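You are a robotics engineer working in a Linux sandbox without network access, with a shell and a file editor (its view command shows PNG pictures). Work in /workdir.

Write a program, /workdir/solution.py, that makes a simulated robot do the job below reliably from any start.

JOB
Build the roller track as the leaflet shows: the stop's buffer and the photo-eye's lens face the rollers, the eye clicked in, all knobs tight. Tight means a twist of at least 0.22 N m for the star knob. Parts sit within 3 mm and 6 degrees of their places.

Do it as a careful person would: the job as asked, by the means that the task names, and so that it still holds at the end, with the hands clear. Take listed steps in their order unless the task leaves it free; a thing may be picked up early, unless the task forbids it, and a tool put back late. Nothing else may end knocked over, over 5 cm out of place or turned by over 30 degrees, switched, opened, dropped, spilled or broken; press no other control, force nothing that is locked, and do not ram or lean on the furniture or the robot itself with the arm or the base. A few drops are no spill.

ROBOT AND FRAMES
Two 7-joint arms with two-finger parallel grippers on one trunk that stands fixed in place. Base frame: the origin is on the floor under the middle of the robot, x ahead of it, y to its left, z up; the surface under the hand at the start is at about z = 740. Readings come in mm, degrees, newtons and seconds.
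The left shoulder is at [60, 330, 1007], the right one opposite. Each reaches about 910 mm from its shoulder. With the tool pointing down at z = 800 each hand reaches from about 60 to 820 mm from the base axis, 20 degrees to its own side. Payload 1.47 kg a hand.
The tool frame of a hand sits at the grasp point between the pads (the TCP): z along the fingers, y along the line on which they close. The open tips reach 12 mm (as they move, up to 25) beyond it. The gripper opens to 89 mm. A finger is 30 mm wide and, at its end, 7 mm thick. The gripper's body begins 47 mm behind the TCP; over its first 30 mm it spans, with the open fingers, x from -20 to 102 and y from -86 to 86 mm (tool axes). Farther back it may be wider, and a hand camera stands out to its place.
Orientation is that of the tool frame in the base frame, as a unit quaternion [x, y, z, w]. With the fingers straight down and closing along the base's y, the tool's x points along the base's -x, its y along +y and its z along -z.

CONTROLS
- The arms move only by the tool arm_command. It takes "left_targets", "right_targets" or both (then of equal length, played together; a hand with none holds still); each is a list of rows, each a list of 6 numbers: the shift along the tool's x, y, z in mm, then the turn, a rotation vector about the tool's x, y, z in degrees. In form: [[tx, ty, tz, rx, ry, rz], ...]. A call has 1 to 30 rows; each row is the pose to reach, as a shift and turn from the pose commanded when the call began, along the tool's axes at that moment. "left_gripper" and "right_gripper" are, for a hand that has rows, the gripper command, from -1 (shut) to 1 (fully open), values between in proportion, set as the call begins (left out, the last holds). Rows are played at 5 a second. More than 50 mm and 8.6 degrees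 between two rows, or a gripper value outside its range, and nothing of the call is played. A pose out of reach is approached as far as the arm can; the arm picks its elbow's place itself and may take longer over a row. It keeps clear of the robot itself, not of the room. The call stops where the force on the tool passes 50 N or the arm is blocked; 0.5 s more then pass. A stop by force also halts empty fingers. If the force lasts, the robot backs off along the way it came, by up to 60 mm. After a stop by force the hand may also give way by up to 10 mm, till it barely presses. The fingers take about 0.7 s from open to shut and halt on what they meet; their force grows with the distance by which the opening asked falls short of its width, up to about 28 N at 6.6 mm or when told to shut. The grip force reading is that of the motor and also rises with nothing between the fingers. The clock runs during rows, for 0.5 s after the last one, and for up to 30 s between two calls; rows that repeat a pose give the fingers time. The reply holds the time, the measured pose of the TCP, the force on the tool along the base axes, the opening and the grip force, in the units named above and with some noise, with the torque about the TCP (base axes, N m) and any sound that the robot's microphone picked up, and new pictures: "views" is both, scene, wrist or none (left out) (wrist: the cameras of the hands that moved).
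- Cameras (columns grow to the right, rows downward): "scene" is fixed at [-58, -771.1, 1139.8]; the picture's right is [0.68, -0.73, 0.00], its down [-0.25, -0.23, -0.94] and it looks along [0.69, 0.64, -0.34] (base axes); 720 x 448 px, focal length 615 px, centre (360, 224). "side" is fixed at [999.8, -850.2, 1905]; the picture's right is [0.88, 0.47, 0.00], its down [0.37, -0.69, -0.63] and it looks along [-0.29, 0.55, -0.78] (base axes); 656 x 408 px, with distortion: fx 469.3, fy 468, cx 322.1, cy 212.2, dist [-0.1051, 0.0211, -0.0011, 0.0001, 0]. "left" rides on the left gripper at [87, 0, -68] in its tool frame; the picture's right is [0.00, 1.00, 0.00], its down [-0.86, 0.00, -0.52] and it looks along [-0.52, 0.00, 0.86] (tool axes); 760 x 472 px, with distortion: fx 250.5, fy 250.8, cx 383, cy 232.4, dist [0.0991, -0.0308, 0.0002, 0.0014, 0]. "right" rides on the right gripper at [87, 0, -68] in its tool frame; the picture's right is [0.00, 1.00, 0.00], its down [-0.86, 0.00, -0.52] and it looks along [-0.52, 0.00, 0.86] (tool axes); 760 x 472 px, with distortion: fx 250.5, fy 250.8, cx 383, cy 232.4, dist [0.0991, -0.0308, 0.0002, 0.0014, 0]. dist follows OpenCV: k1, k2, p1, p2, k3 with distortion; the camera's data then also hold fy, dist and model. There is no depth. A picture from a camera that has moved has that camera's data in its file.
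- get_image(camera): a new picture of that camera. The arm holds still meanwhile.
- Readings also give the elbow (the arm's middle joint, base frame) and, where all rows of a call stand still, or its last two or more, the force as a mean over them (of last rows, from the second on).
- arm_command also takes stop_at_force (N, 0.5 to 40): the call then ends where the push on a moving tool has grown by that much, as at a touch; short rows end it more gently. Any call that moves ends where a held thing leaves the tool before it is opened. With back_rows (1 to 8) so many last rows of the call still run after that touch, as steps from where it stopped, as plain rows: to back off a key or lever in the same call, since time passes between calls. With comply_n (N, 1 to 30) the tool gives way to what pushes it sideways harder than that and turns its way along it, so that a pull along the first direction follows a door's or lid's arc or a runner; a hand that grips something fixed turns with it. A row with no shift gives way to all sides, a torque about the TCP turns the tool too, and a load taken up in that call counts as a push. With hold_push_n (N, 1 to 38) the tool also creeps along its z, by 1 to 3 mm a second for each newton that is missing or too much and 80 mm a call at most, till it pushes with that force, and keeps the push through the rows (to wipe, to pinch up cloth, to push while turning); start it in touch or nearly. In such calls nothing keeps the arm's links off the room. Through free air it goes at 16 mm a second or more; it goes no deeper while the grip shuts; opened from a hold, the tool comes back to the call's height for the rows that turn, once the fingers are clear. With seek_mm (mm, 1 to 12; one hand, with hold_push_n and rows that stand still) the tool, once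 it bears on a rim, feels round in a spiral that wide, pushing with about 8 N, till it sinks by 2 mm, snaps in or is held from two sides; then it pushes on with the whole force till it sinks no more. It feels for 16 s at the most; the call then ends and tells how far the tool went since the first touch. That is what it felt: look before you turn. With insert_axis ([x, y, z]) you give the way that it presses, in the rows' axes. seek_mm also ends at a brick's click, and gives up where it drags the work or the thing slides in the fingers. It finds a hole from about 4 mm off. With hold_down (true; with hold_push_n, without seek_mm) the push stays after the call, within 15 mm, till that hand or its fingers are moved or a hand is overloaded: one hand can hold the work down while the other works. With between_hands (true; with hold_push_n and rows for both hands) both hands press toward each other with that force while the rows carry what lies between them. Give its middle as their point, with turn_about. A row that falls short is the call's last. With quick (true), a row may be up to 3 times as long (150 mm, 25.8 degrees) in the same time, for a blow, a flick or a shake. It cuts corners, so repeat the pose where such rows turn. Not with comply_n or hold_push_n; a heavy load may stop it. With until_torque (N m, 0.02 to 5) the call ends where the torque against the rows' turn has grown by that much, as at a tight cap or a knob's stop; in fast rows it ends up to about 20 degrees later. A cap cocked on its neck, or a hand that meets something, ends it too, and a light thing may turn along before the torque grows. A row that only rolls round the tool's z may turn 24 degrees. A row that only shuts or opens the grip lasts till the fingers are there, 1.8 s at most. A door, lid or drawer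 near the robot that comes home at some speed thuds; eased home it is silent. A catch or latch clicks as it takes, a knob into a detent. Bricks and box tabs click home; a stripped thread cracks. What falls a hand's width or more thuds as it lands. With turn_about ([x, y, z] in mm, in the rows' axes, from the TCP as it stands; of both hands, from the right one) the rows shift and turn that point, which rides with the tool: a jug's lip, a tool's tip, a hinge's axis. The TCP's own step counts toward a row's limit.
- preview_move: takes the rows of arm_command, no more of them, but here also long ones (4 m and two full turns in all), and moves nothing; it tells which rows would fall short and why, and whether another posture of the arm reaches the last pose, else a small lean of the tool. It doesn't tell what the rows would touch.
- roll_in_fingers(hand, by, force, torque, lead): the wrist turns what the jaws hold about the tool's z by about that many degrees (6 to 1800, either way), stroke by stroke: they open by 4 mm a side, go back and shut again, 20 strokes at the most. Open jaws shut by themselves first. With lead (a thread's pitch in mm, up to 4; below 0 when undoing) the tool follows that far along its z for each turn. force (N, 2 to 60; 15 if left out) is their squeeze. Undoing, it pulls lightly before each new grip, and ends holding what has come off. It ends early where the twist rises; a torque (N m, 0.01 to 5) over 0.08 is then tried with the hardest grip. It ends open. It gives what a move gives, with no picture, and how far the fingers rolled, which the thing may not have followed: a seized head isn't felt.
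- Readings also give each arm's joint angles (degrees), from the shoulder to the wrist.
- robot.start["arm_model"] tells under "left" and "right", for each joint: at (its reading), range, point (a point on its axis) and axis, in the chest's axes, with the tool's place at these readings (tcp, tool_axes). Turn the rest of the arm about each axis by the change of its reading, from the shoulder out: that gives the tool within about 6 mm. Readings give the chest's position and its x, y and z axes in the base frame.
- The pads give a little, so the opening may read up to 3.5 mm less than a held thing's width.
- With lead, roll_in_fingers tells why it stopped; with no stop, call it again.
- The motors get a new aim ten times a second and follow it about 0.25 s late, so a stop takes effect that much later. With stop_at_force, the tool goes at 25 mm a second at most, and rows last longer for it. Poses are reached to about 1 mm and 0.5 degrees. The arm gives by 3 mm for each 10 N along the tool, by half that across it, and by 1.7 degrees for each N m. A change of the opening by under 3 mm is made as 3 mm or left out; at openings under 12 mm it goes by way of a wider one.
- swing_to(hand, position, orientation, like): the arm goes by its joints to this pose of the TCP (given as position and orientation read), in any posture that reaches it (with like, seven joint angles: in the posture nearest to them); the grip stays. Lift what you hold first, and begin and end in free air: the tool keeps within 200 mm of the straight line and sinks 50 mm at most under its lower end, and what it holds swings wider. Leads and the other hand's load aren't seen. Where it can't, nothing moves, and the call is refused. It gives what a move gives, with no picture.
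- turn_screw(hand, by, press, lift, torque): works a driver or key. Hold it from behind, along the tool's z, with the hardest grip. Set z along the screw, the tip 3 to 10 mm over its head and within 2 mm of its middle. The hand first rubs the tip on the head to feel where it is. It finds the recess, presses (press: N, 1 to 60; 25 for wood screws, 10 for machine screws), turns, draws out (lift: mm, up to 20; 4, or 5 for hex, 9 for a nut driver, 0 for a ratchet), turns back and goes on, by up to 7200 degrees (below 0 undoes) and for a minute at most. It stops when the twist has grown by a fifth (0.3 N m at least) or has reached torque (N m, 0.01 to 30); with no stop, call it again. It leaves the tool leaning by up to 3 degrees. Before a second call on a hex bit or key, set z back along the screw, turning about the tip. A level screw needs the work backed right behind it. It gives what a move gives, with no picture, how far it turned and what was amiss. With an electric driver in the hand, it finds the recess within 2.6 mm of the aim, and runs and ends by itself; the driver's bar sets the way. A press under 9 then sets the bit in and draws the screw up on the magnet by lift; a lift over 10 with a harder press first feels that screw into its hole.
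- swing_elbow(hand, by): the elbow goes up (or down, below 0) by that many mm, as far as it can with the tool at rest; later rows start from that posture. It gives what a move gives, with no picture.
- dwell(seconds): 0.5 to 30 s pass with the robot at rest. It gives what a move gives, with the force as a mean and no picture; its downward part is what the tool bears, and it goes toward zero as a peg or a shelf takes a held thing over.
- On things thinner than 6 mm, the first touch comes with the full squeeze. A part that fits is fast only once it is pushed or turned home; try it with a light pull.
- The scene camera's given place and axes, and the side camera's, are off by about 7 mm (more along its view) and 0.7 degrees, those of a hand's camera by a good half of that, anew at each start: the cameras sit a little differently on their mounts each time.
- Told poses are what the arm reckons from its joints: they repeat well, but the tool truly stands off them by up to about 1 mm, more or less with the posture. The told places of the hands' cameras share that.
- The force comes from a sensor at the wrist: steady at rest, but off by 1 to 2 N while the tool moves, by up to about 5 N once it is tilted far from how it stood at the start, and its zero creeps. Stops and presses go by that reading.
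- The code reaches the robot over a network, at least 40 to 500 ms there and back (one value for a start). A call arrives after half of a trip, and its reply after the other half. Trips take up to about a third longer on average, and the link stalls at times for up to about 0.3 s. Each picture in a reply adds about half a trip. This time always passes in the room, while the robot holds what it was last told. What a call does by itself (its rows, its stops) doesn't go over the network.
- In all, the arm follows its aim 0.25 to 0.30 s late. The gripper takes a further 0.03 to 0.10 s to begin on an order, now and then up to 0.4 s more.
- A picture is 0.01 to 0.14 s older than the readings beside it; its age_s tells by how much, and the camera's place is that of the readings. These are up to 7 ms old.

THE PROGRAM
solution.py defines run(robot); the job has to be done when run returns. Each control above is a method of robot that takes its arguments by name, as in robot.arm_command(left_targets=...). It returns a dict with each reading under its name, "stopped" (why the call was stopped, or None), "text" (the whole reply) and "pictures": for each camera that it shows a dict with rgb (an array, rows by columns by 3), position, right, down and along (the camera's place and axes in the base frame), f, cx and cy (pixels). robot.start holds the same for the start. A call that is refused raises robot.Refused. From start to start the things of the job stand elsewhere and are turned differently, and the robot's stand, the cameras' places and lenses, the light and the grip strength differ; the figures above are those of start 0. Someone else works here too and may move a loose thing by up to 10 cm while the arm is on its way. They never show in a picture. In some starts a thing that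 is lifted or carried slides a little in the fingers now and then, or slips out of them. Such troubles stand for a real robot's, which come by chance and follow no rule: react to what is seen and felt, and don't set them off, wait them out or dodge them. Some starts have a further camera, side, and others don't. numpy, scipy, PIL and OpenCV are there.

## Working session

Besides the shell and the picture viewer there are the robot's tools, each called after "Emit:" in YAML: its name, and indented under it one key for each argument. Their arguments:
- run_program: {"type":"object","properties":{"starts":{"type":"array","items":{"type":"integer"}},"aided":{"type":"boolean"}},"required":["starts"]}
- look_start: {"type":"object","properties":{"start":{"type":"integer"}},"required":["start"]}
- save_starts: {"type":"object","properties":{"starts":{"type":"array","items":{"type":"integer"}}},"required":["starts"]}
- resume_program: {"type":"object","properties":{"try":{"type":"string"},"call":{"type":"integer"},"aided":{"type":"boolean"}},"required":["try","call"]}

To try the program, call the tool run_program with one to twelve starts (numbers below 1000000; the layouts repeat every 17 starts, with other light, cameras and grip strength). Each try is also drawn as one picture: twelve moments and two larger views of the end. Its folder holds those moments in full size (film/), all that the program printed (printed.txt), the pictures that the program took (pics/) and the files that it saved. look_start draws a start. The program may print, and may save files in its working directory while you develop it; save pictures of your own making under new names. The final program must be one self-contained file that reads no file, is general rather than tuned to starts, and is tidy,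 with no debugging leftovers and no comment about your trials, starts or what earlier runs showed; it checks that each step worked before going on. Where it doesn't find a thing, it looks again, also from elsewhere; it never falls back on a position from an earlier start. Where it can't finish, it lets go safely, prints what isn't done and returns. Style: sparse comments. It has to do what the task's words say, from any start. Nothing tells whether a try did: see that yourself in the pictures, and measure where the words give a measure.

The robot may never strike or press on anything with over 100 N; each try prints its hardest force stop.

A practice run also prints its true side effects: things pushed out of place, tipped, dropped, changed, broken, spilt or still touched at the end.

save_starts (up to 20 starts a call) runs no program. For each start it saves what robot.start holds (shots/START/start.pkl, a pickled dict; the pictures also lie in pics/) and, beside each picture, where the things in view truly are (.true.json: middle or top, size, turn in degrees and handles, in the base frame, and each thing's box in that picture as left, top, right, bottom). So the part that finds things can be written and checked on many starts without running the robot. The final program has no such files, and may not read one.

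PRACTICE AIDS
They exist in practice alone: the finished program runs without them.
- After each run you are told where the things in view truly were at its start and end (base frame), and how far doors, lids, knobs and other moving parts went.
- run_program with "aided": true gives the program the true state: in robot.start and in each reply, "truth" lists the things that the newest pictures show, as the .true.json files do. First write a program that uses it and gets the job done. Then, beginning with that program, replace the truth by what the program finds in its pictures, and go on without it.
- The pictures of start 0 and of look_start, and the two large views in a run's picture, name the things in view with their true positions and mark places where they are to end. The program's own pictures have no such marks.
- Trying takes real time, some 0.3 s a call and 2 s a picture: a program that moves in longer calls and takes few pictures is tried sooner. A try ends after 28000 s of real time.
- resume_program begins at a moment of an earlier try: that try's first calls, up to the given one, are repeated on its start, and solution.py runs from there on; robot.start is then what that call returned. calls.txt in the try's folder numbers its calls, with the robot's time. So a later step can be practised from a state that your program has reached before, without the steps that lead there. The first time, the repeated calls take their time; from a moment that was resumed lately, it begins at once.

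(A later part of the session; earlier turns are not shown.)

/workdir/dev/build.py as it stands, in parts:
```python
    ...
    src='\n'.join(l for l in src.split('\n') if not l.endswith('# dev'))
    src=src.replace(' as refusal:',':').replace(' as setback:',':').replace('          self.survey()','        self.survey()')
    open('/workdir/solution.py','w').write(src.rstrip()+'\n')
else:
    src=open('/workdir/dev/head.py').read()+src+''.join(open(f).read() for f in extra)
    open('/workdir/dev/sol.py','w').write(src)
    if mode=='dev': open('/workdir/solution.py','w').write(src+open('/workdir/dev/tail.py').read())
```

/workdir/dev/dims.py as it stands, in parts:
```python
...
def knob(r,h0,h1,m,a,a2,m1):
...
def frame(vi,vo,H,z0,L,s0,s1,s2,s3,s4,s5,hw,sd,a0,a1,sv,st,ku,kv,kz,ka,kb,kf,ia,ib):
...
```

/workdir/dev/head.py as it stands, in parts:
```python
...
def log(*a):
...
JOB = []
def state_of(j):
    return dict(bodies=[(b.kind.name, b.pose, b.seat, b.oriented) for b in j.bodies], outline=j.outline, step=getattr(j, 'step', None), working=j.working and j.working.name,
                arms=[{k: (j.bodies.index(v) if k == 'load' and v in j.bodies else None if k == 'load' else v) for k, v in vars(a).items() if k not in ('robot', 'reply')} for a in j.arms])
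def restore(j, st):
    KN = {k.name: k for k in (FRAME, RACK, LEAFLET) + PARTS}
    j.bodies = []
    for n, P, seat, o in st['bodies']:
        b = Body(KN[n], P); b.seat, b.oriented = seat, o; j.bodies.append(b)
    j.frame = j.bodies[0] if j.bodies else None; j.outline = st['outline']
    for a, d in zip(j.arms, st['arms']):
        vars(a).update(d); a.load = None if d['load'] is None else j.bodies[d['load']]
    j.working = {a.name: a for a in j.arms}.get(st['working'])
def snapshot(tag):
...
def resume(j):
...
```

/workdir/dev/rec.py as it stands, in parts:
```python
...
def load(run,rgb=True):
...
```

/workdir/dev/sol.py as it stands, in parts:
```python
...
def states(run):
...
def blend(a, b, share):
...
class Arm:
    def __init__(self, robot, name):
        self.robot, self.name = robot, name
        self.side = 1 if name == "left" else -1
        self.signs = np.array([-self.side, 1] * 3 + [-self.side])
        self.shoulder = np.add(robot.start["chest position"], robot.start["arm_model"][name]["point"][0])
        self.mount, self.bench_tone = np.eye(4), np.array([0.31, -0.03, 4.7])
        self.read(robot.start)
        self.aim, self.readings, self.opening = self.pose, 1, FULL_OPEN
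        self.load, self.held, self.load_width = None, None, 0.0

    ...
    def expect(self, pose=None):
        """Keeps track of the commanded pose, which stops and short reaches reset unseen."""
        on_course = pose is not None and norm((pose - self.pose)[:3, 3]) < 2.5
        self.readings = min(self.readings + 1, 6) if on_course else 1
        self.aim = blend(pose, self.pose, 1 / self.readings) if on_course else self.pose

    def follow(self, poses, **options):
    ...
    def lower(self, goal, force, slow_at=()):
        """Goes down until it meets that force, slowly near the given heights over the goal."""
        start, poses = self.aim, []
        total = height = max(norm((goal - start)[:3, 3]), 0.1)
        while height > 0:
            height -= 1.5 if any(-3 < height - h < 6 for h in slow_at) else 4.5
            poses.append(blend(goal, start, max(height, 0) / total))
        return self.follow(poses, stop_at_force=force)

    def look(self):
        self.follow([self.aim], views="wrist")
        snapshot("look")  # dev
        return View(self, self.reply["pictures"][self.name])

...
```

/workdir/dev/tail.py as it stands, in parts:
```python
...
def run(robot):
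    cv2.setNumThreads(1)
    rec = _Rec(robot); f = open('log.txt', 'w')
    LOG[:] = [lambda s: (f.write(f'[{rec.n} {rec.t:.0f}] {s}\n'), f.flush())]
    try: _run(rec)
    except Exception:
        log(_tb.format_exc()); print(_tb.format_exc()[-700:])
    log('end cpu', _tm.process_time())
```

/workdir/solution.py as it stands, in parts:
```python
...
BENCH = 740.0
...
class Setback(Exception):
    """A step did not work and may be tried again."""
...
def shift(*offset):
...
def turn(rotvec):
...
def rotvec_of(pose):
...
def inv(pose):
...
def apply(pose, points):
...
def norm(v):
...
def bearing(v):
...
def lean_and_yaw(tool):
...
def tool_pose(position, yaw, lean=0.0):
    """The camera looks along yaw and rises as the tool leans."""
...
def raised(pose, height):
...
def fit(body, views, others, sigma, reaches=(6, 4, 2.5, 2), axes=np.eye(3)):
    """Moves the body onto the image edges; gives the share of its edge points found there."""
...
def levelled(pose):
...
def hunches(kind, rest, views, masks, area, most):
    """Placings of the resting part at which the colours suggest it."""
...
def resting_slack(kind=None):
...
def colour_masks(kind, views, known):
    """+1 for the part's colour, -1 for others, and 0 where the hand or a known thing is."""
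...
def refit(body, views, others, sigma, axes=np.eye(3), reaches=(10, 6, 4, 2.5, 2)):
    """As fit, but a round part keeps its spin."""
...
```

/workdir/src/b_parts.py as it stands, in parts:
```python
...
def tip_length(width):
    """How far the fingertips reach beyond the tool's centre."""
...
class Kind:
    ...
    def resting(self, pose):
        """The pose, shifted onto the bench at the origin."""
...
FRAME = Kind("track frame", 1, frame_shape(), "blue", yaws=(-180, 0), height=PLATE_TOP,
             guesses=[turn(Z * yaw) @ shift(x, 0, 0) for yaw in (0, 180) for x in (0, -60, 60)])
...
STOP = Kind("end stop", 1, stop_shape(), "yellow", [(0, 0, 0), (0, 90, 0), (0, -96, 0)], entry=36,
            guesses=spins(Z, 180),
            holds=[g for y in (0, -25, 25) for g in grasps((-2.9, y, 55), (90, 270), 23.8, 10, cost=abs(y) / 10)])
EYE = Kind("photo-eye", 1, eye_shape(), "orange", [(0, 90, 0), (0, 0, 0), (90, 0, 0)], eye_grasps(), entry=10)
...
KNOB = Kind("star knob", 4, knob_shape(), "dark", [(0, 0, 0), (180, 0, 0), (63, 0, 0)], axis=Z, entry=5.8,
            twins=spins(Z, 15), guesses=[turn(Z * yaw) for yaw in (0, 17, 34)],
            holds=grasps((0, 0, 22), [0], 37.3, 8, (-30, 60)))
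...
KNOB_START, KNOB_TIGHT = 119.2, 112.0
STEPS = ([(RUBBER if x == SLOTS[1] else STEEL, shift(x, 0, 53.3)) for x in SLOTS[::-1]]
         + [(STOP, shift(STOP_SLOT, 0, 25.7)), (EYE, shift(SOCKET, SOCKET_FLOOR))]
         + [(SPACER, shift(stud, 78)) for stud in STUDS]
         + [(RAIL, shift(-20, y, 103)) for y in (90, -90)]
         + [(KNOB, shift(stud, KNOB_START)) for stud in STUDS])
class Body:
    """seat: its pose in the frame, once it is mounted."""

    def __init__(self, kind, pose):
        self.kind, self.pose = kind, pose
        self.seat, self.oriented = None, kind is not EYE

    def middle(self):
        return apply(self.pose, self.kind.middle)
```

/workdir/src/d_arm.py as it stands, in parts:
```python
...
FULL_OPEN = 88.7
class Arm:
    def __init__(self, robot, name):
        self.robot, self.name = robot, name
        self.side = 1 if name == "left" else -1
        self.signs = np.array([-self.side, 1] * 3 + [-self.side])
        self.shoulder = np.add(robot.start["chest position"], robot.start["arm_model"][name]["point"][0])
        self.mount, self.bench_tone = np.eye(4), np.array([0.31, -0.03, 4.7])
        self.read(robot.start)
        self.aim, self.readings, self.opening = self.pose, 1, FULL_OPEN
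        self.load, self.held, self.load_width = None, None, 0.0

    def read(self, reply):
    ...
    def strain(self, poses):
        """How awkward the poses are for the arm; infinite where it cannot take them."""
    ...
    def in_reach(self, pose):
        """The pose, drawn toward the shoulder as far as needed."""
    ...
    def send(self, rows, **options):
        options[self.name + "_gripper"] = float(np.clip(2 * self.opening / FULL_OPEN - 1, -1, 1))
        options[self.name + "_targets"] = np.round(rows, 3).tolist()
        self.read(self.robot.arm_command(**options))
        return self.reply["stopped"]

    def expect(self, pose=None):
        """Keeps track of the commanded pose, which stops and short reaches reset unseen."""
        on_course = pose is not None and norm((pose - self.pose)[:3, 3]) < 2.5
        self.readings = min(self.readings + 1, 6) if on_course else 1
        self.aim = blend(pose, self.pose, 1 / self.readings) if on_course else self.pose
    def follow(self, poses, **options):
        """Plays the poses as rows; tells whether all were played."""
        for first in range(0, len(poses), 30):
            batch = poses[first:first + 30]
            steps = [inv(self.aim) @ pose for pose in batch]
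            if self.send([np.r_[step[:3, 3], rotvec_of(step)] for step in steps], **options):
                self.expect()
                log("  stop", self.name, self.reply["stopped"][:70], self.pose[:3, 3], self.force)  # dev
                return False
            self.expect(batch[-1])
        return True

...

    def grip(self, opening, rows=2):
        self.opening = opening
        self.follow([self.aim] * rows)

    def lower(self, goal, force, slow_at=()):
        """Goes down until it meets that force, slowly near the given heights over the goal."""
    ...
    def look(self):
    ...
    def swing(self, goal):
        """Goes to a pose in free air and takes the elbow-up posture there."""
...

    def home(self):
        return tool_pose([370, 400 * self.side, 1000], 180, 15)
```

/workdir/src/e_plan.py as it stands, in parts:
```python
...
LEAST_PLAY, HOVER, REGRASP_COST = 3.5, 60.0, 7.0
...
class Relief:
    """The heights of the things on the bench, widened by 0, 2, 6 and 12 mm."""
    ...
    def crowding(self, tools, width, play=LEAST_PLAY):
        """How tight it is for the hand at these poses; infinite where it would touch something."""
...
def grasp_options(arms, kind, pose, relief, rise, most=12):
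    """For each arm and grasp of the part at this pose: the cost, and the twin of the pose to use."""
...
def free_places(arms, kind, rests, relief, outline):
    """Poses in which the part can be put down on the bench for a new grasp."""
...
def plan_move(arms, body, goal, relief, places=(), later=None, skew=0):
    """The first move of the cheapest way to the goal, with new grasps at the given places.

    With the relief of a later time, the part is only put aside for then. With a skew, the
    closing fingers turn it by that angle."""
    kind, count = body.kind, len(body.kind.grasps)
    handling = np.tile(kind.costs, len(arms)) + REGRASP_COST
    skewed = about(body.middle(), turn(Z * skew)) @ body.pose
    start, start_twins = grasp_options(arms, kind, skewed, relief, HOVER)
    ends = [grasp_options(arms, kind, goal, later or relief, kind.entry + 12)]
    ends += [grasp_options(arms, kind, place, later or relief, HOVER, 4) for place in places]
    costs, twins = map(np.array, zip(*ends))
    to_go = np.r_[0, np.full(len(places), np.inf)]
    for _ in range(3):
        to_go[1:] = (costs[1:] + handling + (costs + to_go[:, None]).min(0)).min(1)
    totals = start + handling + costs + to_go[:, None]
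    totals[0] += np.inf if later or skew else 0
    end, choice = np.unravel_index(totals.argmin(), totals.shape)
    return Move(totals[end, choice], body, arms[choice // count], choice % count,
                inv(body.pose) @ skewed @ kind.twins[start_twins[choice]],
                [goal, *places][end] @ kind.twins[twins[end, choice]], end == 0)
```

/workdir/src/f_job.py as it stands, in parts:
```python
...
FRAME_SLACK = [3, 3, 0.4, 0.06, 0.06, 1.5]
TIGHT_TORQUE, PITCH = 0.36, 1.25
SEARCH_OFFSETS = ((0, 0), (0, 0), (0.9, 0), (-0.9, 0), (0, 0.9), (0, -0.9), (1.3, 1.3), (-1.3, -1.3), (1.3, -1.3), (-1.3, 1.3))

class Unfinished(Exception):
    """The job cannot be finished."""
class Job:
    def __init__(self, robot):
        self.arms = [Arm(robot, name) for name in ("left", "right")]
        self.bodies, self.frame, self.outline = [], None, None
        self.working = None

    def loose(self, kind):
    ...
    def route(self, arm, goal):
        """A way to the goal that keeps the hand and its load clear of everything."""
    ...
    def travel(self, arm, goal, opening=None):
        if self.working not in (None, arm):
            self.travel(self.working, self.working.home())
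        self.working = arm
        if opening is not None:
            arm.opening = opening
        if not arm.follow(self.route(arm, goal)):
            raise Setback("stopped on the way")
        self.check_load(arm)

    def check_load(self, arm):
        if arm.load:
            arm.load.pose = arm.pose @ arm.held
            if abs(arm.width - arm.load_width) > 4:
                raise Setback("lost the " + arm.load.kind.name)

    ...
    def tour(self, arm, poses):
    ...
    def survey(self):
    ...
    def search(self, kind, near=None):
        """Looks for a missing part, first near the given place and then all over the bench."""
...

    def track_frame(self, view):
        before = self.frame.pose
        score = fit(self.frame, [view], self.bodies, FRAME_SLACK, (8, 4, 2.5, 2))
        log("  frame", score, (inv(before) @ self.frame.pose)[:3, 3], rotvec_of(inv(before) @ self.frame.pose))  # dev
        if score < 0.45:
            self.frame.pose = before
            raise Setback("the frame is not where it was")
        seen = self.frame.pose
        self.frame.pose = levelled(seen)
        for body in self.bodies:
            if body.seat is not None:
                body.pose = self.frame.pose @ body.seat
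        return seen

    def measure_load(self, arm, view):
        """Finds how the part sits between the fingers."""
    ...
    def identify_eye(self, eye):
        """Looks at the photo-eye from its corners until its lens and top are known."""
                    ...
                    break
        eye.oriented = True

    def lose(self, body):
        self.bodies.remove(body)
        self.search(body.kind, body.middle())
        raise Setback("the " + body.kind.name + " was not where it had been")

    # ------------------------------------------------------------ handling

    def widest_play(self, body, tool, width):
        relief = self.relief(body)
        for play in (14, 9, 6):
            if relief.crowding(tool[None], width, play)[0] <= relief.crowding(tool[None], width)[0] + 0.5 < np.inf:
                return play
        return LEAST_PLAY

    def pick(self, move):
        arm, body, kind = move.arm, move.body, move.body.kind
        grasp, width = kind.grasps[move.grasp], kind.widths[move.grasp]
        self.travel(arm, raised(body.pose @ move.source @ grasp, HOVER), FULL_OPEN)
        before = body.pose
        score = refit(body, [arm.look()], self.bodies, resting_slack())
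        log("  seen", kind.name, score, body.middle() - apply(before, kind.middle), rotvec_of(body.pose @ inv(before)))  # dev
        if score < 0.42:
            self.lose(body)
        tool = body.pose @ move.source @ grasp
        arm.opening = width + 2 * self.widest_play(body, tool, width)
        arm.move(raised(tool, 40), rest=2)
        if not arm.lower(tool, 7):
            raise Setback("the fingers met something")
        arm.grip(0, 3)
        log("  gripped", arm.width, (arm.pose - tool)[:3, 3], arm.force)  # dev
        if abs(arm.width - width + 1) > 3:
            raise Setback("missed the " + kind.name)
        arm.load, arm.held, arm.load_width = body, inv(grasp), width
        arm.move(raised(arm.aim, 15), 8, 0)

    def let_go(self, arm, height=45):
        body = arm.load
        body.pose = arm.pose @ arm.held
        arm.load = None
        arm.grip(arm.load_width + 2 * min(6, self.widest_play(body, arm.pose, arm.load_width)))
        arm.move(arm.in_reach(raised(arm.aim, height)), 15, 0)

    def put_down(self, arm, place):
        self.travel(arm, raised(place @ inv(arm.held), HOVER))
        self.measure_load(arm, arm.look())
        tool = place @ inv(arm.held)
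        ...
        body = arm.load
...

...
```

```bash
cd /workdir; python3 - <<'EOF'
import re
def sub(path, old, new, count=1):
    s=open(path).read(); assert old in s, old; open(path,'w').write(s.replace(old,new,count))
A='src/d_arm.py'
sub(A,'''        self.read(self.robot.arm_command(**options))
        return self.reply["stopped"]
''','''        self.read(self.robot.arm_command(**options))
        self.clicked |= "snap" in self.reply["text"] or "click" in self.reply["text"]
        for l in self.reply["text"].split("\\n"):  # dev
            if "heard" in l or "out of reach" in l or "clear" in l: log("  text", l[:150])  # dev
        return self.reply["stopped"]
''')
sub(A,'''        self.load, self.held, self.load_width = None, None, 0.0
''','''        self.load, self.held, self.load_width, self.clicked = None, None, 0.0, False
''')
sub(A,'''self.reply["stopped"][:70]''','''self.reply["stopped"][:110]''')
sub(A,'''    def grip(self, opening, rows=2):
''','''    def confirm(self, goal, tolerance):
        if norm((goal - self.pose)[:3, 3]) > tolerance:
            raise Setback("the hand did not get there")

    def grip(self, opening, rows=2):
''')
sub(A,'''    def home(self):
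''','''    def raise_elbow(self):
        """Rows let the elbow drift sideways, which would bring a joint to its end."""
        if abs(self.joints[2]) > 30:
            log("  elbow", self.name, self.joints.round())  # dev
            self.read(self.robot.swing_elbow(hand=self.name, by=300))
            self.expect(self.aim)
        if abs(self.joints[2]) > 65:
            log("  elbow flipped", self.name, self.joints.round())  # dev
            high = self.in_reach(raised(self.aim, max(1040 - self.aim[2, 3], 0)))
            if self.move(high):
                self.swing(high)

    def home(self):
''')
B='src/b_parts.py'
sub(B,'''    """seat: its pose in the frame, once it is mounted."""
''','''    """step and seat: where it is mounted, if it is; wariness: extra cost of grasps that went wrong."""
''')
sub(B,'''        self.seat, self.oriented = None, kind is not EYE
''','''        self.step, self.seat, self.oriented = None, None, kind is not EYE
        self.wariness = np.zeros((2, len(kind.grasps)))
''')
sub('src/e_plan.py','''np.tile(kind.costs, len(arms)) + REGRASP_COST''','''(kind.costs + body.wariness).ravel() + REGRASP_COST''')

J='src/f_job.py'
s=open(J).read()
head=s[:s.index('    # ------------------------------------------------------------ handling')]
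head=head.replace('''        if not arm.follow(self.route(arm, goal)):
            raise Setback("stopped on the way")
        self.check_load(arm)
''','''        arm.raise_elbow()
        arrived = arm.follow(self.route(arm, goal))
        self.check_load(arm)
        if not arrived:
            raise Setback("the hand was stopped on its way")
        arm.confirm(goal, 15)
''').replace('''            self.travel(self.working, self.working.home())
''','''            self.park(self.working)
''').replace('''    def check_load(self, arm):
''','''    def park(self, arm):
        self.travel(arm, arm.home())
        if abs(arm.joints[2]) > 15:
            arm.swing(arm.home())

    def check_load(self, arm):
''').replace('''raise Setback("lost the " + arm.load.kind.name)''','''raise Setback(f"the {arm.load.kind.name} slipped out")''')
head=head.replace('''TIGHT_TORQUE, PITCH = 0.36, 1.25
''','''STOP_TORQUE, PROOF_TORQUE, PITCH, KNOB_WIDTH = 0.36, 0.3, 1.25, 37.3
TRIES = 7
''').replace('''        self.working = None
''','''        self.working, self.move, self.step = None, None, 0
''')
head=head.replace('''    def track_frame(self, view):
        before = self.frame.pose
''','''    def place_frame(self, pose):
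        self.frame.pose = levelled(pose)
        for body in self.bodies:
            if body.seat is not None:
                body.pose = self.frame.pose @ body.seat

    def find_frame_again(self):
        x, y = self.frame.pose[:2, 3]
        views = self.tour(self.working, [tool_pose([x - 60, y + 60 * self.working.side, 980], 180 + yaw, 20)
                                         for yaw in (-40, 0, 40)])
        before, trials = self.frame.pose, []
        area = (before[:2, 3] - 330, before[:2, 3] + 330)
        places = hunches(FRAME, FRAME.rests[0], views, colour_masks(FRAME, views, []), area, 1)
        for pose in [before] + [place @ guess @ FRAME.rests[0] for _, place in places for guess in FRAME.guesses]:
            for reaches in ((20, 14), (10, 7), (4, 2.5, 2)):
                self.place_frame(pose)
                score, pose = fit(self.frame, views, self.bodies, resting_slack(), reaches), self.frame.pose
            trials.append((score, pose))
        score, pose = max(trials, key=lambda trial: trial[0])
        log("frame again", score, (inv(before) @ pose)[:3, 3], rotvec_of(inv(before) @ pose))  # dev
        self.place_frame(pose if score > 0.5 else before)

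    def track_frame(self, view):
        """Refines the frame's place, and gives it as this view shows it."""
        before = self.frame.pose
''').replace('''            self.frame.pose = before
            raise Setback("the frame is not where it was")
        seen = self.frame.pose
        self.frame.pose = levelled(seen)
        for body in self.bodies:
            if body.seat is not None:
                body.pose = self.frame.pose @ body.seat
        return seen
''','''            self.frame.pose = before
            self.find_frame_again()
            raise Setback("the frame was not where it had been")
        seen = self.frame.pose
        self.place_frame(seen)
        return seen
''').replace('''raise Setback("the " + body.kind.name + " was not where it had been")''','''raise Setback(f"the {body.kind.name} was not where it had been")''')
tail='''    # ------------------------------------------------------------ handling

    def widest_play(self, body, tool, width):
        relief = self.relief(body)
        for play in (14, 9, 6):
            if relief.crowding(tool[None], width, play)[0] <= relief.crowding(tool[None], width)[0] + 0.5 < np.inf:
                return play
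        return LEAST_PLAY

    def pick(self, move):
        arm, body, kind = move.arm, move.body, move.body.kind
        grasp, width = kind.grasps[move.grasp], kind.widths[move.grasp]
        self.move = move
        self.travel(arm, raised(body.pose @ move.source @ grasp, HOVER), FULL_OPEN)
        before = body.pose
        score = refit(body, [arm.look()], self.bodies, resting_slack())
        log("  seen", kind.name, score, body.middle() - apply(before, kind.middle), rotvec_of(body.pose @ inv(before)))  # dev
        if score < 0.42:
            self.lose(body)
        tool = body.pose @ move.source @ grasp
        arm.opening = width + 2 * self.widest_play(body, tool, width)
        arm.move(raised(tool, 40), rest=2)
        if not arm.lower(tool, 7):
            raise Setback("the fingers met something")
        arm.confirm(tool, 3.5)
        arm.grip(0, 3)
        log("  gripped", arm.width, (arm.pose - tool)[:3, 3], arm.force)  # dev
        if abs(arm.width - width + 1) > 3:
            raise Setback(f"the fingers missed the {kind.name}")
        arm.load, arm.held, arm.load_width = body, inv(grasp), width
        on_frame = apply(body.pose, kind.cloud)[:, 2].min() > BENCH + 20
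        arm.lower(raised(arm.aim, kind.entry + 10), 25) if on_frame else arm.move(raised(arm.aim, 15), 8, 0)

    def let_go(self, arm):
        body = arm.load
        body.pose = arm.pose @ arm.held
        arm.load = None
        arm.grip(arm.load_width + 2 * min(6, self.widest_play(body, arm.pose, arm.load_width)))
        arm.move(arm.in_reach(raised(arm.aim, 45)), 15, 0)

    def put_down(self, arm, place):
        self.travel(arm, raised(place @ inv(arm.held), HOVER))
        self.measure_load(arm, arm.look())
        tool = place @ inv(arm.held)
        arm.move(raised(tool, 45))
        arm.lower(raised(tool, -10), 4, (10,))
        self.check_load(arm)
        log("  put down", (arm.pose - tool)[:3, 3], arm.force)  # dev
        if arm.pose[2, 3] - tool[2, 3] > 8:
            raise Setback("the place is not free")
        body = arm.load
        self.let_go(arm)
        body.pose = shift(body.middle()[:2] - apply(place, body.kind.middle)[:2], 0) @ place

    def set_aside(self, arm):
        """Puts the load on a free place that the present grasp allows."""
        body = arm.load
        relief = self.relief(body)
        places = np.array([place @ twin for place in self.staging_places(body, relief, True) for twin in body.kind.twins])
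        tools = places @ inv(arm.held)
        costs = np.maximum(arm.strain(tools), arm.strain(raised(tools, HOVER))) + (tools[:, 2, 1] / 0.15) ** 2
        costs += 6 * (1 + tools[:, 2, 2]) + 3 * (places[:, 2, 2] < 0.9) + (norm(tools[:, :2, 3] - arm.pose[:2, 3]) < 30) * 9
        best = np.argsort(costs)[:150]
        costs = costs[best] + relief.crowding(tools[best], arm.load_width)
        if not np.isfinite(costs.min()):
            raise Setback(f"there is no place for the {body.kind.name}")
        self.put_down(arm, places[best[costs.argmin()]])

    def line_up(self, arm, seat):
        """Brings the load over its seat; gives the tool's pose for seating it."""
        entry = arm.load.kind.entry
        for _ in range(3):
            planned = self.frame.pose @ seat @ inv(arm.held)
            if norm((planned - arm.aim)[:2, 3]) > 25:
                self.travel(arm, raised(planned, entry + 12))
            else:
                arm.move(raised(planned, entry + 12), 15)
            view = arm.look()
            self.check_load(arm)
            self.measure_load(arm, view)
            tool = self.track_frame(view) @ seat @ inv(arm.held)
            if norm((tool - planned)[:3, 3]) < 4 and norm(rotvec_of(inv(tool) @ planned)) < 4:
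                break
            if not np.isfinite(self.relief(arm.load).crowding(raised(tool, 2)[None], arm.load_width, 1)[0]):
                raise Setback(f"the {arm.load.kind.name} has slid too far in the fingers")
        arm.move(raised(tool, entry + 6), 15)
        self.check_load(arm)
        arm.confirm(raised(tool, entry + 6), 3.5)
        log("  above", inv(self.frame.pose)[:3, :3] @ (arm.pose - tool)[:3, 3], rotvec_of(arm.pose @ inv(tool)))  # dev
        return tool

    def click_in(self, arm):
        """Pushes down ever harder until the load is heard to snap in."""
        touch, rest = arm.aim, arm.force[2]
        for depth in range(10, 42, 4):
            if arm.clicked or arm.force[2] - rest > 36:
                break
            arm.send([np.r_[-depth * touch[2, :3] - apply(inv(touch), arm.aim[:3, 3]), 0, 0, 0]] * 4)
            arm.aim = arm.pose if arm.reply["stopped"] else raised(touch, -depth)
            log("  pushed", depth, arm.pose[2, 3] - touch[2, 3], arm.force, arm.clicked)  # dev
        arm.move(arm.pose, 5)
        return arm.clicked

    def insert(self, arm, seat):
        kind = arm.load.kind
        for offset in SEARCH_OFFSETS:
            tool, arm.clicked = self.line_up(arm, shift(offset, 0) @ seat), False
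            arm.lower(raised(tool, -4), 6, (kind.entry + 4, 4))
            left = arm.pose[2, 3] - tool[2, 3]
            log("  lowered", offset, "left", left, "of", kind.entry, inv(self.frame.pose)[:3, :3] @ (arm.pose - tool)[:3, 3], arm.force, arm.torque)  # dev
            if kind is EYE:
                seated = left < kind.entry - 3 and self.click_in(arm)
            else:
                if 2.5 < left < kind.entry - 3:
                    arm.lower(raised(tool, -12), 14, (12,))
                    log("  pressed", "left", arm.pose[2, 3] - tool[2, 3], arm.force)  # dev
                seated = arm.pose[2, 3] - tool[2, 3] < 3
            self.check_load(arm)
            if seated:
                return
            arm.lower(raised(arm.aim, kind.entry + 6 - left), 25)
        raise Setback(f"the {kind.name} does not go in")

    def verify(self, arm, body, seat):
        """Checks by sight that the part is in its seat; if not, it counts as loose again."""
        body.step = body.seat = None
        for rise in (0, 40):
            if rise:
                arm.move(arm.in_reach(raised(arm.aim, rise)))
            view = arm.look()
            body.pose = goal = self.track_frame(view) @ seat
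            score = refit(body, [view], self.bodies, [3, 3, 3, 2, 2, 12 if body.kind is KNOB else 2])
            off, askew = norm(body.middle() - apply(goal, body.kind.middle)), norm(rotvec_of(inv(goal) @ body.pose))
            log("  verify", body.kind.name, score, body.middle() - apply(goal, body.kind.middle), rotvec_of(inv(goal) @ body.pose))  # dev
            if score > 0.45 and off < 3 and askew < 5:
                body.step, body.seat, body.pose = self.step, seat, self.frame.pose @ seat
                return
        if score < 0.45:
            self.lose(body)
        raise Setback(f"the {body.kind.name} sits askew")

    # ------------------------------------------------------------ knobs

    def best_stroke(self, knob):
        """The arm, grasp, first yaw and angle with which the knob is turned quickest."""
        relief, yaws, strokes = self.relief(knob), np.arange(0, -360, -4), []
        for arm, lean in product(self.arms, (0, 8, 15, 22, 30)):
            grasp = tool_pose((0, 0, 22), 0, lean) @ shift(0, 0, 8 - tip_length(KNOB_WIDTH))
            tools = np.array([shift(knob.pose[:3, 3]) @ turn(Z * yaw) @ grasp for yaw in yaws])
            fine = np.isfinite(arm.strain(raised(tools, 25)) + relief.crowding(raised(tools, -7), KNOB_WIDTH, 5))
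            for first in np.nonzero(fine & ~np.roll(fine, 1))[0]:
                angle = 4 * np.roll(fine, -first).argmin() - 8
                pace = angle / (5 + angle / (20 if lean else 60)) * (1 + 0.1 * (arm is self.working))
                strokes.append((pace, arm, grasp, yaws[first] - 2, angle))
        if not strokes:
            raise Setback("the star knob is out of reach")
        return max(strokes, key=lambda stroke: stroke[0])[1:]

    def holds_twist(self, arm, grasp):
        """Grips the knob anew and twists it slowly; tells whether it bears the proof torque."""
        def twist():
            return (np.cross((arm.pose @ inv(grasp) - arm.pose)[:3, 3], arm.force) / 1000 - arm.torque)[2]

        arm.grip(KNOB_WIDTH + 10, 3)
        idle = twist()
        arm.grip(0, 3)
        for _ in range(16):
            arm.move(arm.aim @ inv(grasp) @ turn(-2 * Z) @ grasp, rest=2)
            log("  twist", twist() - idle, arm.force, arm.torque)  # dev
            if twist() - idle > PROOF_TORQUE:
                return True
        return False

    def tighten(self, knob):
        arm, grasp, yaw, angle = self.best_stroke(knob)
        log("  strokes", arm.name, lean_and_yaw(grasp)[0], yaw, angle)  # dev
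        quick = 23.5 if grasp[2, 2] < -0.999 else 8

        def start():
            return shift(knob.pose[:3, 3]) @ turn(Z * yaw) @ grasp

        def turned(pose, a, b, step):
            count = int(np.ceil(abs(b - a) / step))
            return [pose @ inv(grasp) @ turn(-Z * t) @ grasp for t in np.linspace(a, b, count + 1)[1:]]

        def turned_since(pose):
            return (20 - bearing((grasp @ inv(pose) @ arm.pose @ inv(grasp))[:, 0])) % 360 - 20

        self.travel(arm, raised(start(), 35), KNOB_WIDTH + 14)
        self.verify(arm, knob, knob.seat)
        if not arm.lower(start(), 7):
            raise Setback("the fingers met something")
        for _ in range(int(3600 / angle) + 2):
            arm.confirm(start(), 4)
            arm.grip(0)
            if abs(arm.width - KNOB_WIDTH) > 3.5:
                raise Setback("the fingers missed the star knob")
            arm.move(raised(arm.aim, -1.2), rest=0)
            first = arm.aim
            fast = np.clip((knob.seat[2, 3] - KNOB_TIGHT - 1) / PITCH * 360, 0, angle)
            stopped = not arm.follow(turned(first, 0, fast, quick) + turned(first, fast, angle, 8), until_torque=STOP_TORQUE)
            tight = stopped and self.holds_twist(arm, grasp)
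            reached = turned_since(first)
            log("  turned", reached, knob.seat[2, 3] - reached / 360 * PITCH, arm.width, arm.force, arm.torque, tight)  # dev
            arm.grip(KNOB_WIDTH + 10, 1)
            knob.seat = shift(knob.seat[:2, 3], max(KNOB_TIGHT, knob.seat[2, 3] - reached / 360 * PITCH))
            knob.pose = self.frame.pose @ knob.seat
            if tight:
                arm.move(arm.in_reach(raised(arm.aim, 40)), 15, 0)
                return self.verify(arm, knob, shift(knob.seat[:2, 3], KNOB_TIGHT))
            arm.follow(turned(arm.aim, 0, -reached, quick) + [start()])
        knob.step = knob.seat = None
        raise Setback("the star knob does not get tight")

    # ------------------------------------------------------------ steps

    def staging_places(self, body, relief, every_rest=False):
        kind = body.kind
        rests = [kind.resting(np.eye(4))] + ([kind.resting(body.pose)] if body.pose[2, 2] < 0.9 else [])
        return free_places(self.arms, kind, rests + kind.rests * every_rest, relief, self.outline)

    def choose_move(self, kind, goal):
        reliefs = {body: self.relief(body) for body in self.loose(kind)}
        best = min((plan_move(self.arms, body, goal, relief) for body, relief in reliefs.items()), key=lambda m: m.cost)
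        for every_rest, skews in ((False, [0]), (True, [0, 15, -15, 28, -28] if kind is EYE else [0])):
            for (body, relief), skew in product(reliefs.items(), skews):
                if best.cost > (1000 if every_rest else 2 * REGRASP_COST + 4):
                    places = self.staging_places(body, relief, every_rest)
                    best = min(best, plan_move(self.arms, body, goal, relief, places, skew=skew), key=lambda m: m.cost)
        return best

    def make_room(self):
        """Puts aside the parts that could no longer be gripped once this step is done."""
        kind, seat = STEPS[self.step]
        coming = Body(kind, self.frame.pose @ seat)
        for later_kind, later_seat in dict(STEPS[self.step + 1:]).items():
            for body in self.loose(later_kind):
                later = Relief([b for b in self.bodies if b is not body] + [coming])
                now = self.relief(body)
                costs = [(grasp_options(self.arms, later_kind, body.pose, relief, HOVER)[0]
                          + np.tile(later_kind.costs, 2)).min() for relief in (now, later)]
                if costs[1] > costs[0] + REGRASP_COST:
                    move = plan_move(self.arms, body, self.frame.pose @ later_seat, now,
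                                     self.staging_places(body, later), later)
                    log("aside", later_kind.name, costs, move.cost, move.target[:3, 3])  # dev
                    if np.isfinite(move.cost):
                        self.pick(move)
                        self.put_down(move.arm, move.target)

    def advance(self, kind, seat):
        """Makes one move toward mounting a part."""
        if not self.loose(kind):
            self.search(kind)
        if not self.loose(kind):
            raise Setback(f"no {kind.name} was found")
        for body in self.loose(kind):
            if not body.oriented:
                self.identify_eye(body)
        move = self.choose_move(kind, self.frame.pose @ seat)
        log("move", kind.name, seat[:3, 3], move.arm.name, "cost", move.cost, "from", move.body.middle(), "to", move.target[:3, 3], "lean", norm(lean_and_yaw(move.target @ kind.grasps[move.grasp])[0]))  # dev
        if not np.isfinite(move.cost):
            raise Setback(f"the {kind.name} cannot be gripped")
        twin_seat = inv(self.frame.pose) @ move.target
        self.pick(move)
        if move.final:
            self.insert(move.arm, twin_seat)
            self.let_go(move.arm)
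            self.verify(move.arm, move.body, seat)
        else:
            self.put_down(move.arm, move.target)
        self.move = None

    def do_step(self):
        kind, seat = STEPS[self.step]
        if kind is STOP:
            self.make_room()
        for _ in range(6):
            mounted = [body for body in self.bodies if body.step == self.step]
            if mounted:
                return self.tighten(mounted[0]) if kind is KNOB else None
            self.advance(kind, seat)
        raise Setback(f"the {kind.name} cannot be brought to its seat")

    def empty_hand(self):
        """Puts down what the working hand holds and lifts it clear; gives a part that it has lost."""
        arm = self.working
        body = arm.load
        if body:
            arm.grip(0, 3)
            body.pose = arm.pose @ arm.held
            if abs(arm.width - arm.load_width) < 4:
                arm.lower(arm.in_reach(raised(arm.aim, body.kind.entry + 10)), 25)
                return self.set_aside(arm)
            arm.load = None
            self.bodies.remove(body)
        arm.grip(min(arm.width + 8 * (arm.opening == 0), FULL_OPEN))
        arm.move(arm.in_reach(raised(arm.aim, 50)), 15, 0)
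        return body

    def recover(self):
        move, self.move = self.move, None
        if move:
            grasps = move.body.kind.grasps
            alike = np.einsum("gij,ij->g", grasps[:, :3, :3], grasps[move.grasp, :3, :3]) > 2.99
            move.body.wariness[self.arms.index(move.arm)] += 1 + 2 * alike
        lost = self.empty_hand()
        if lost:
            self.search(lost.kind, lost.middle())

    def build(self):
        first = resume(self)  # dev
        if first is None:  # dev
          self.survey()
        while self.step < len(STEPS):
            snapshot("step")  # dev
            for attempt in range(TRIES):
                try:
                    if attempt:
                        self.recover()
                    self.do_step()
                    break
                except Setback as setback:
                    trouble = setback
                    log("SETBACK", setback); print(self.step, setback)  # dev
            else:
                raise Unfinished(trouble)
            self.step += 1

    def retire(self):
        """Leaves the hands empty and clear of the work."""
        arm = self.working
        for _ in range(3):
            try:
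                if self.step < len(STEPS):
                    self.empty_hand()
                return self.park(arm)
            except Setback:
                continue
        if arm.load:
            arm.lower(raised(arm.aim, BENCH - arm.aim[2, 3]), 4)
            self.let_go(arm)
        arm.move(arm.in_reach(raised(arm.aim, max(1000 - arm.aim[2, 3], 0))))


def run(robot):
    job = Job(robot)
    JOB[:] = [job]  # dev
    try:
        job.build()
    except Unfinished as trouble:
        print(f"Stopped, as {trouble}. Not done:", ", ".join(kind.name for kind, _ in STEPS[job.step:]))
    job.retire()
'''
open(J,'w').write(head+tail)
sub('dev/head.py',"(b.kind.name, b.pose, b.seat, b.oriented) for b in j.bodies]","(b.kind.name, b.pose, b.seat, b.oriented, b.step) for b in j.bodies]")
sub('dev/head.py',"""    for n, P, seat, o in st['bodies']:
        b = Body(KN[n], P); b.seat, b.oriented = seat, o; j.bodies.append(b)
""","""    for n, P, seat, o, *k in st['bodies']:
        b = Body(KN[n], P); b.seat, b.oriented, b.step = seat, o, (k or [None])[0]; j.bodies.append(b)
    j.step = st['step'] or 0
""")
sub('dev/build.py',".replace(' as setback:',':')","")
sub('dev/tail.py',"log('end cpu', _tm.process_time())","log('end cpu', _tm.process_time(), 'rss', __import__('resource').getrusage(0).ru_maxrss // 1000)")
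EOF
python3 dev/build.py dev && python3 -c "
import ast;ast.parse(open('/workdir/solution.py').read())"; python3 -m pyflakes solution.py 2>&1 | head
```

```text
python3.13: No module named pyflakes
```

```bash
cd /workdir/dev; python3 -c "
from rec import *
R=load('/workdir/runs/010_start70',rgb=False)
for n in (152,153,154,155):
    _,name,kw,r=R[n]; print(n,kw); print([l for l in r['text'].split('\n') if not l.startswith(('left','chest'))])
" | cut -c1-900
```

```text
152 {'stop_at_force': 6, 'right_gripper': -1.0, 'right_targets': [[-0.078, -0.017, 4.499, 0.004, -0.004, 0.005], [-0.104, -0.022, 5.999, 0.006, -0.005, 0.007], [-0.13, -0.028, 7.499, 0.007, -0.006, 0.008], [-0.156, -0.033, 8.999, 0.008, -0.008, 0.01], [-0.182, -0.039, 10.498, 0.01, -0.009, 0.012], [-0.207, -0.044, 11.998, 0.011, -0.01, 0.013], [-0.233, -0.05, 13.498, 0.013, -0.011, 0.015], [-0.259, -0.056, 14.998, 0.014, -0.013, 0.017], [-0.285, -0.061, 16.497, 0.015, -0.014, 0.018], [-0.311, -0.067, 17.997, 0.017, -0.015, 0.02], [-0.337, -0.072, 19.497, 0.018, -0.016, 0.022], [-0.346, -0.074, 20.009, 0.019, -0.017, 0.022]]}
['time: 351.0', 'right_position: [618.6, -166.3, 842.6]', 'right_orientation: [0.688, 0.726, 0.005, -0.004]', 'right_force: [0.2, -0.5, 0.7]', 'right_wrist_torque: [0.01, -0.02, 0.0]', 'right_gripper_width: 30.1', 'right_grip_force: 26.9', 'right_joint angles: [-36.8, 59.9, 75.0, 94.9, -59.6, 73.9, -43.3]', 'right_elbow: [299.1, -445.1, 1141.9]', "right joints allow a turn about the tool's z of: [240.0, -130.0]", "stopped in row 12 (right hand): the force on the tool changed by as much as was asked; the commanded pose now lies on the row's line, as far along as the tool got"]
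153 {'stop_at_force': 30, 'right_gripper': -1.0, 'right_targets': [[-0.026, -0.075, 1.498, 0.011, 0.006, 0.014], [-0.053, -0.149, 2.996, 0.022, 0.012, 0.027], [-0.079, -0.224, 4.494, 0.033, 0.019, 0.041], [-0.158, -0.448, 8.987, 0.066, 0.037, 0.081], [-0.237, -0.671, 13.481, 0.099, 0.056, 0.122], [-0.26, -0.736, 14.768, 0.108, 0.061, 0.133]]}
['time: 352.9', 'right_position: [619.2, -166.4, 841.2]', 'right_orientation: [0.688, 0.725, 0.005, -0.003]', 'right_force: [-4.2, -4.6, 21.6]', 'right_wrist_torque: [-0.25, 0.29, 0.0]', 'right_gripper_width: 30.1', 'right_grip_force: 26.7', 'right_joint angles: [-36.5, 59.8, 74.6, 94.8, -59.7, 73.7, -43.2]', 'right_elbow: [299.0, -444.0, 1142.1]', "right joints allow a turn about the tool's z of: [250.0, -130.0]", 'heard: snap']
154 {'right_gripper': -0.05298759864712521, 'right_targets': [[0.0, 0.0, 0.0, -0.0, -0.0, 0.0], [0.0, 0.0, 0.0, -0.0, -0.0, 0.0]]}
['time: 354.9', 'right_position: [619.2, -166.4, 841.2]', 'right_orientation: [0.688, 0.725, 0.005, -0.003]', 'right_force: [0.1, -0.1, 0.1]', 'right_mean force: [0.1, -0.21, 0.18]', 'right_wrist_torque: [0.0, 0.0, 0.0]', 'right_gripper_width: 41.9', 'right_grip_force: 0.0', 'right_joint angles: [-36.5, 59.5, 74.4, 95.0, -59.4, 73.5, -43.3]', 'right_elbow: [299.1, -444.0, 1143.2]', "right joints allow a turn about the tool's z of: [240.0, -130.0]"]
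155 {'right_gripper': -0.05298759864712521, 'right_targets': [[0.126, 0.035, -11.249, -0.0, -0.0, 0.0], [0.253, 0.07, -22.498, -0.0, -0.0, 0.0], [0.379, 0.105, -33.748, -0.0, -0.0, 0.0], [0.506, 0.141, -44.997, -0.0, -0.0, 0.0]]}
['time: 356.4', 'right_position: [617.5, -167.0, 872.7]', 'right_orientation: [0.688, 0.725, 0.004, -0.007]', 'right_force: [0.2, -0.2, 0.2]', 'right_wrist_torque: [0.01, 0.03, -0.01]', 'right_gripper_width: 41.9', 'right_grip_force: 0.1', 'right_joint angles: [-37.1, 57.0, 76.5, 93.5, -56.2, 76.3, -44.6]', 'right_elbow: [291.9, -441.3, 1156.2]', "right joints allow a turn about the tool's z of: [240.0, -130.0]"]
```

```bash
cd /workdir; python3 - <<'EOF'
def sub(path, old, new, count=1):
    s=open(path).read(); assert old in s, old; open(path,'w').write(s.replace(old,new,count))
J='src/f_job.py'; A='src/d_arm.py'
sub(J,'''            arm.send([np.r_[-depth * touch[2, :3] - apply(inv(touch), arm.aim[:3, 3]), 0, 0, 0]] * 4)
            arm.aim = arm.pose if arm.reply["stopped"] else raised(touch, -depth)
''','''            arm.move(raised(touch, -depth), 4, 3)
''')
sub(J,'''        arm.move(arm.pose, 5)
        return arm.clicked
''','''        arm.ease()
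        return arm.clicked
''')
sub(A,'''        on_course = pose is not None and norm((pose - self.pose)[:3, 3]) < 2.5
        self.readings = min(self.readings + 1, 6) if on_course else 1
        self.aim = blend(pose, self.pose, 1 / self.readings) if on_course else self.pose
''','''        if pose is None or "out of reach" in self.reply["text"] and norm((pose - self.pose)[:3, 3]) > 2:
            self.aim, self.readings = self.pose, 1
        elif norm(self.force - self.idle_force) > 4:
            self.aim = pose
        else:
            self.readings = min(self.readings + 1, 6) if norm((pose - self.pose)[:3, 3]) < 2.5 else 1
            self.aim = blend(pose, self.pose, 1 / self.readings)
''')
sub(A,'''        return self.follow(poses, stop_at_force=force)
''','''        free = self.follow(poses, stop_at_force=force)
        if free and norm((self.aim - self.pose)[:3, 3]) > 2:
            self.ease()
        return free

    def ease(self):
        """Takes back the push with which the hand bears on something."""
        self.move(self.pose, 5)
''')
sub(A,'''        self.follow([self.aim], views="wrist")
''','''        self.follow([self.aim], views="wrist")
        self.idle_force = self.force
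''')
sub(A,'''        self.aim, self.readings, self.opening = self.pose, 1, FULL_OPEN
''','''        self.aim, self.readings, self.opening, self.idle_force = self.pose, 1, FULL_OPEN, self.force
''')
sub(J,'''        touch, rest = arm.aim, arm.force[2]
''','''        touch = arm.aim
''')
sub(J,"arm.force[2] - rest > 36","(arm.force - arm.idle_force)[2] > 36")
EOF
python3 dev/build.py dev; cd dev; python3 -c "
from sol import *
print([(n,s['step']) for n,t,s in states('/workdir/runs/010_start71') if t=='step'])"
```

```text
[(33, 0), (47, 1), (60, 2), (73, 3), (86, 4), (99, 5), (113, 6), (140, 7), (154, 8), (168, 9), (181, 10), (194, 11), (207, 12), (220, 13), (332, 14), (462, 15)]
```

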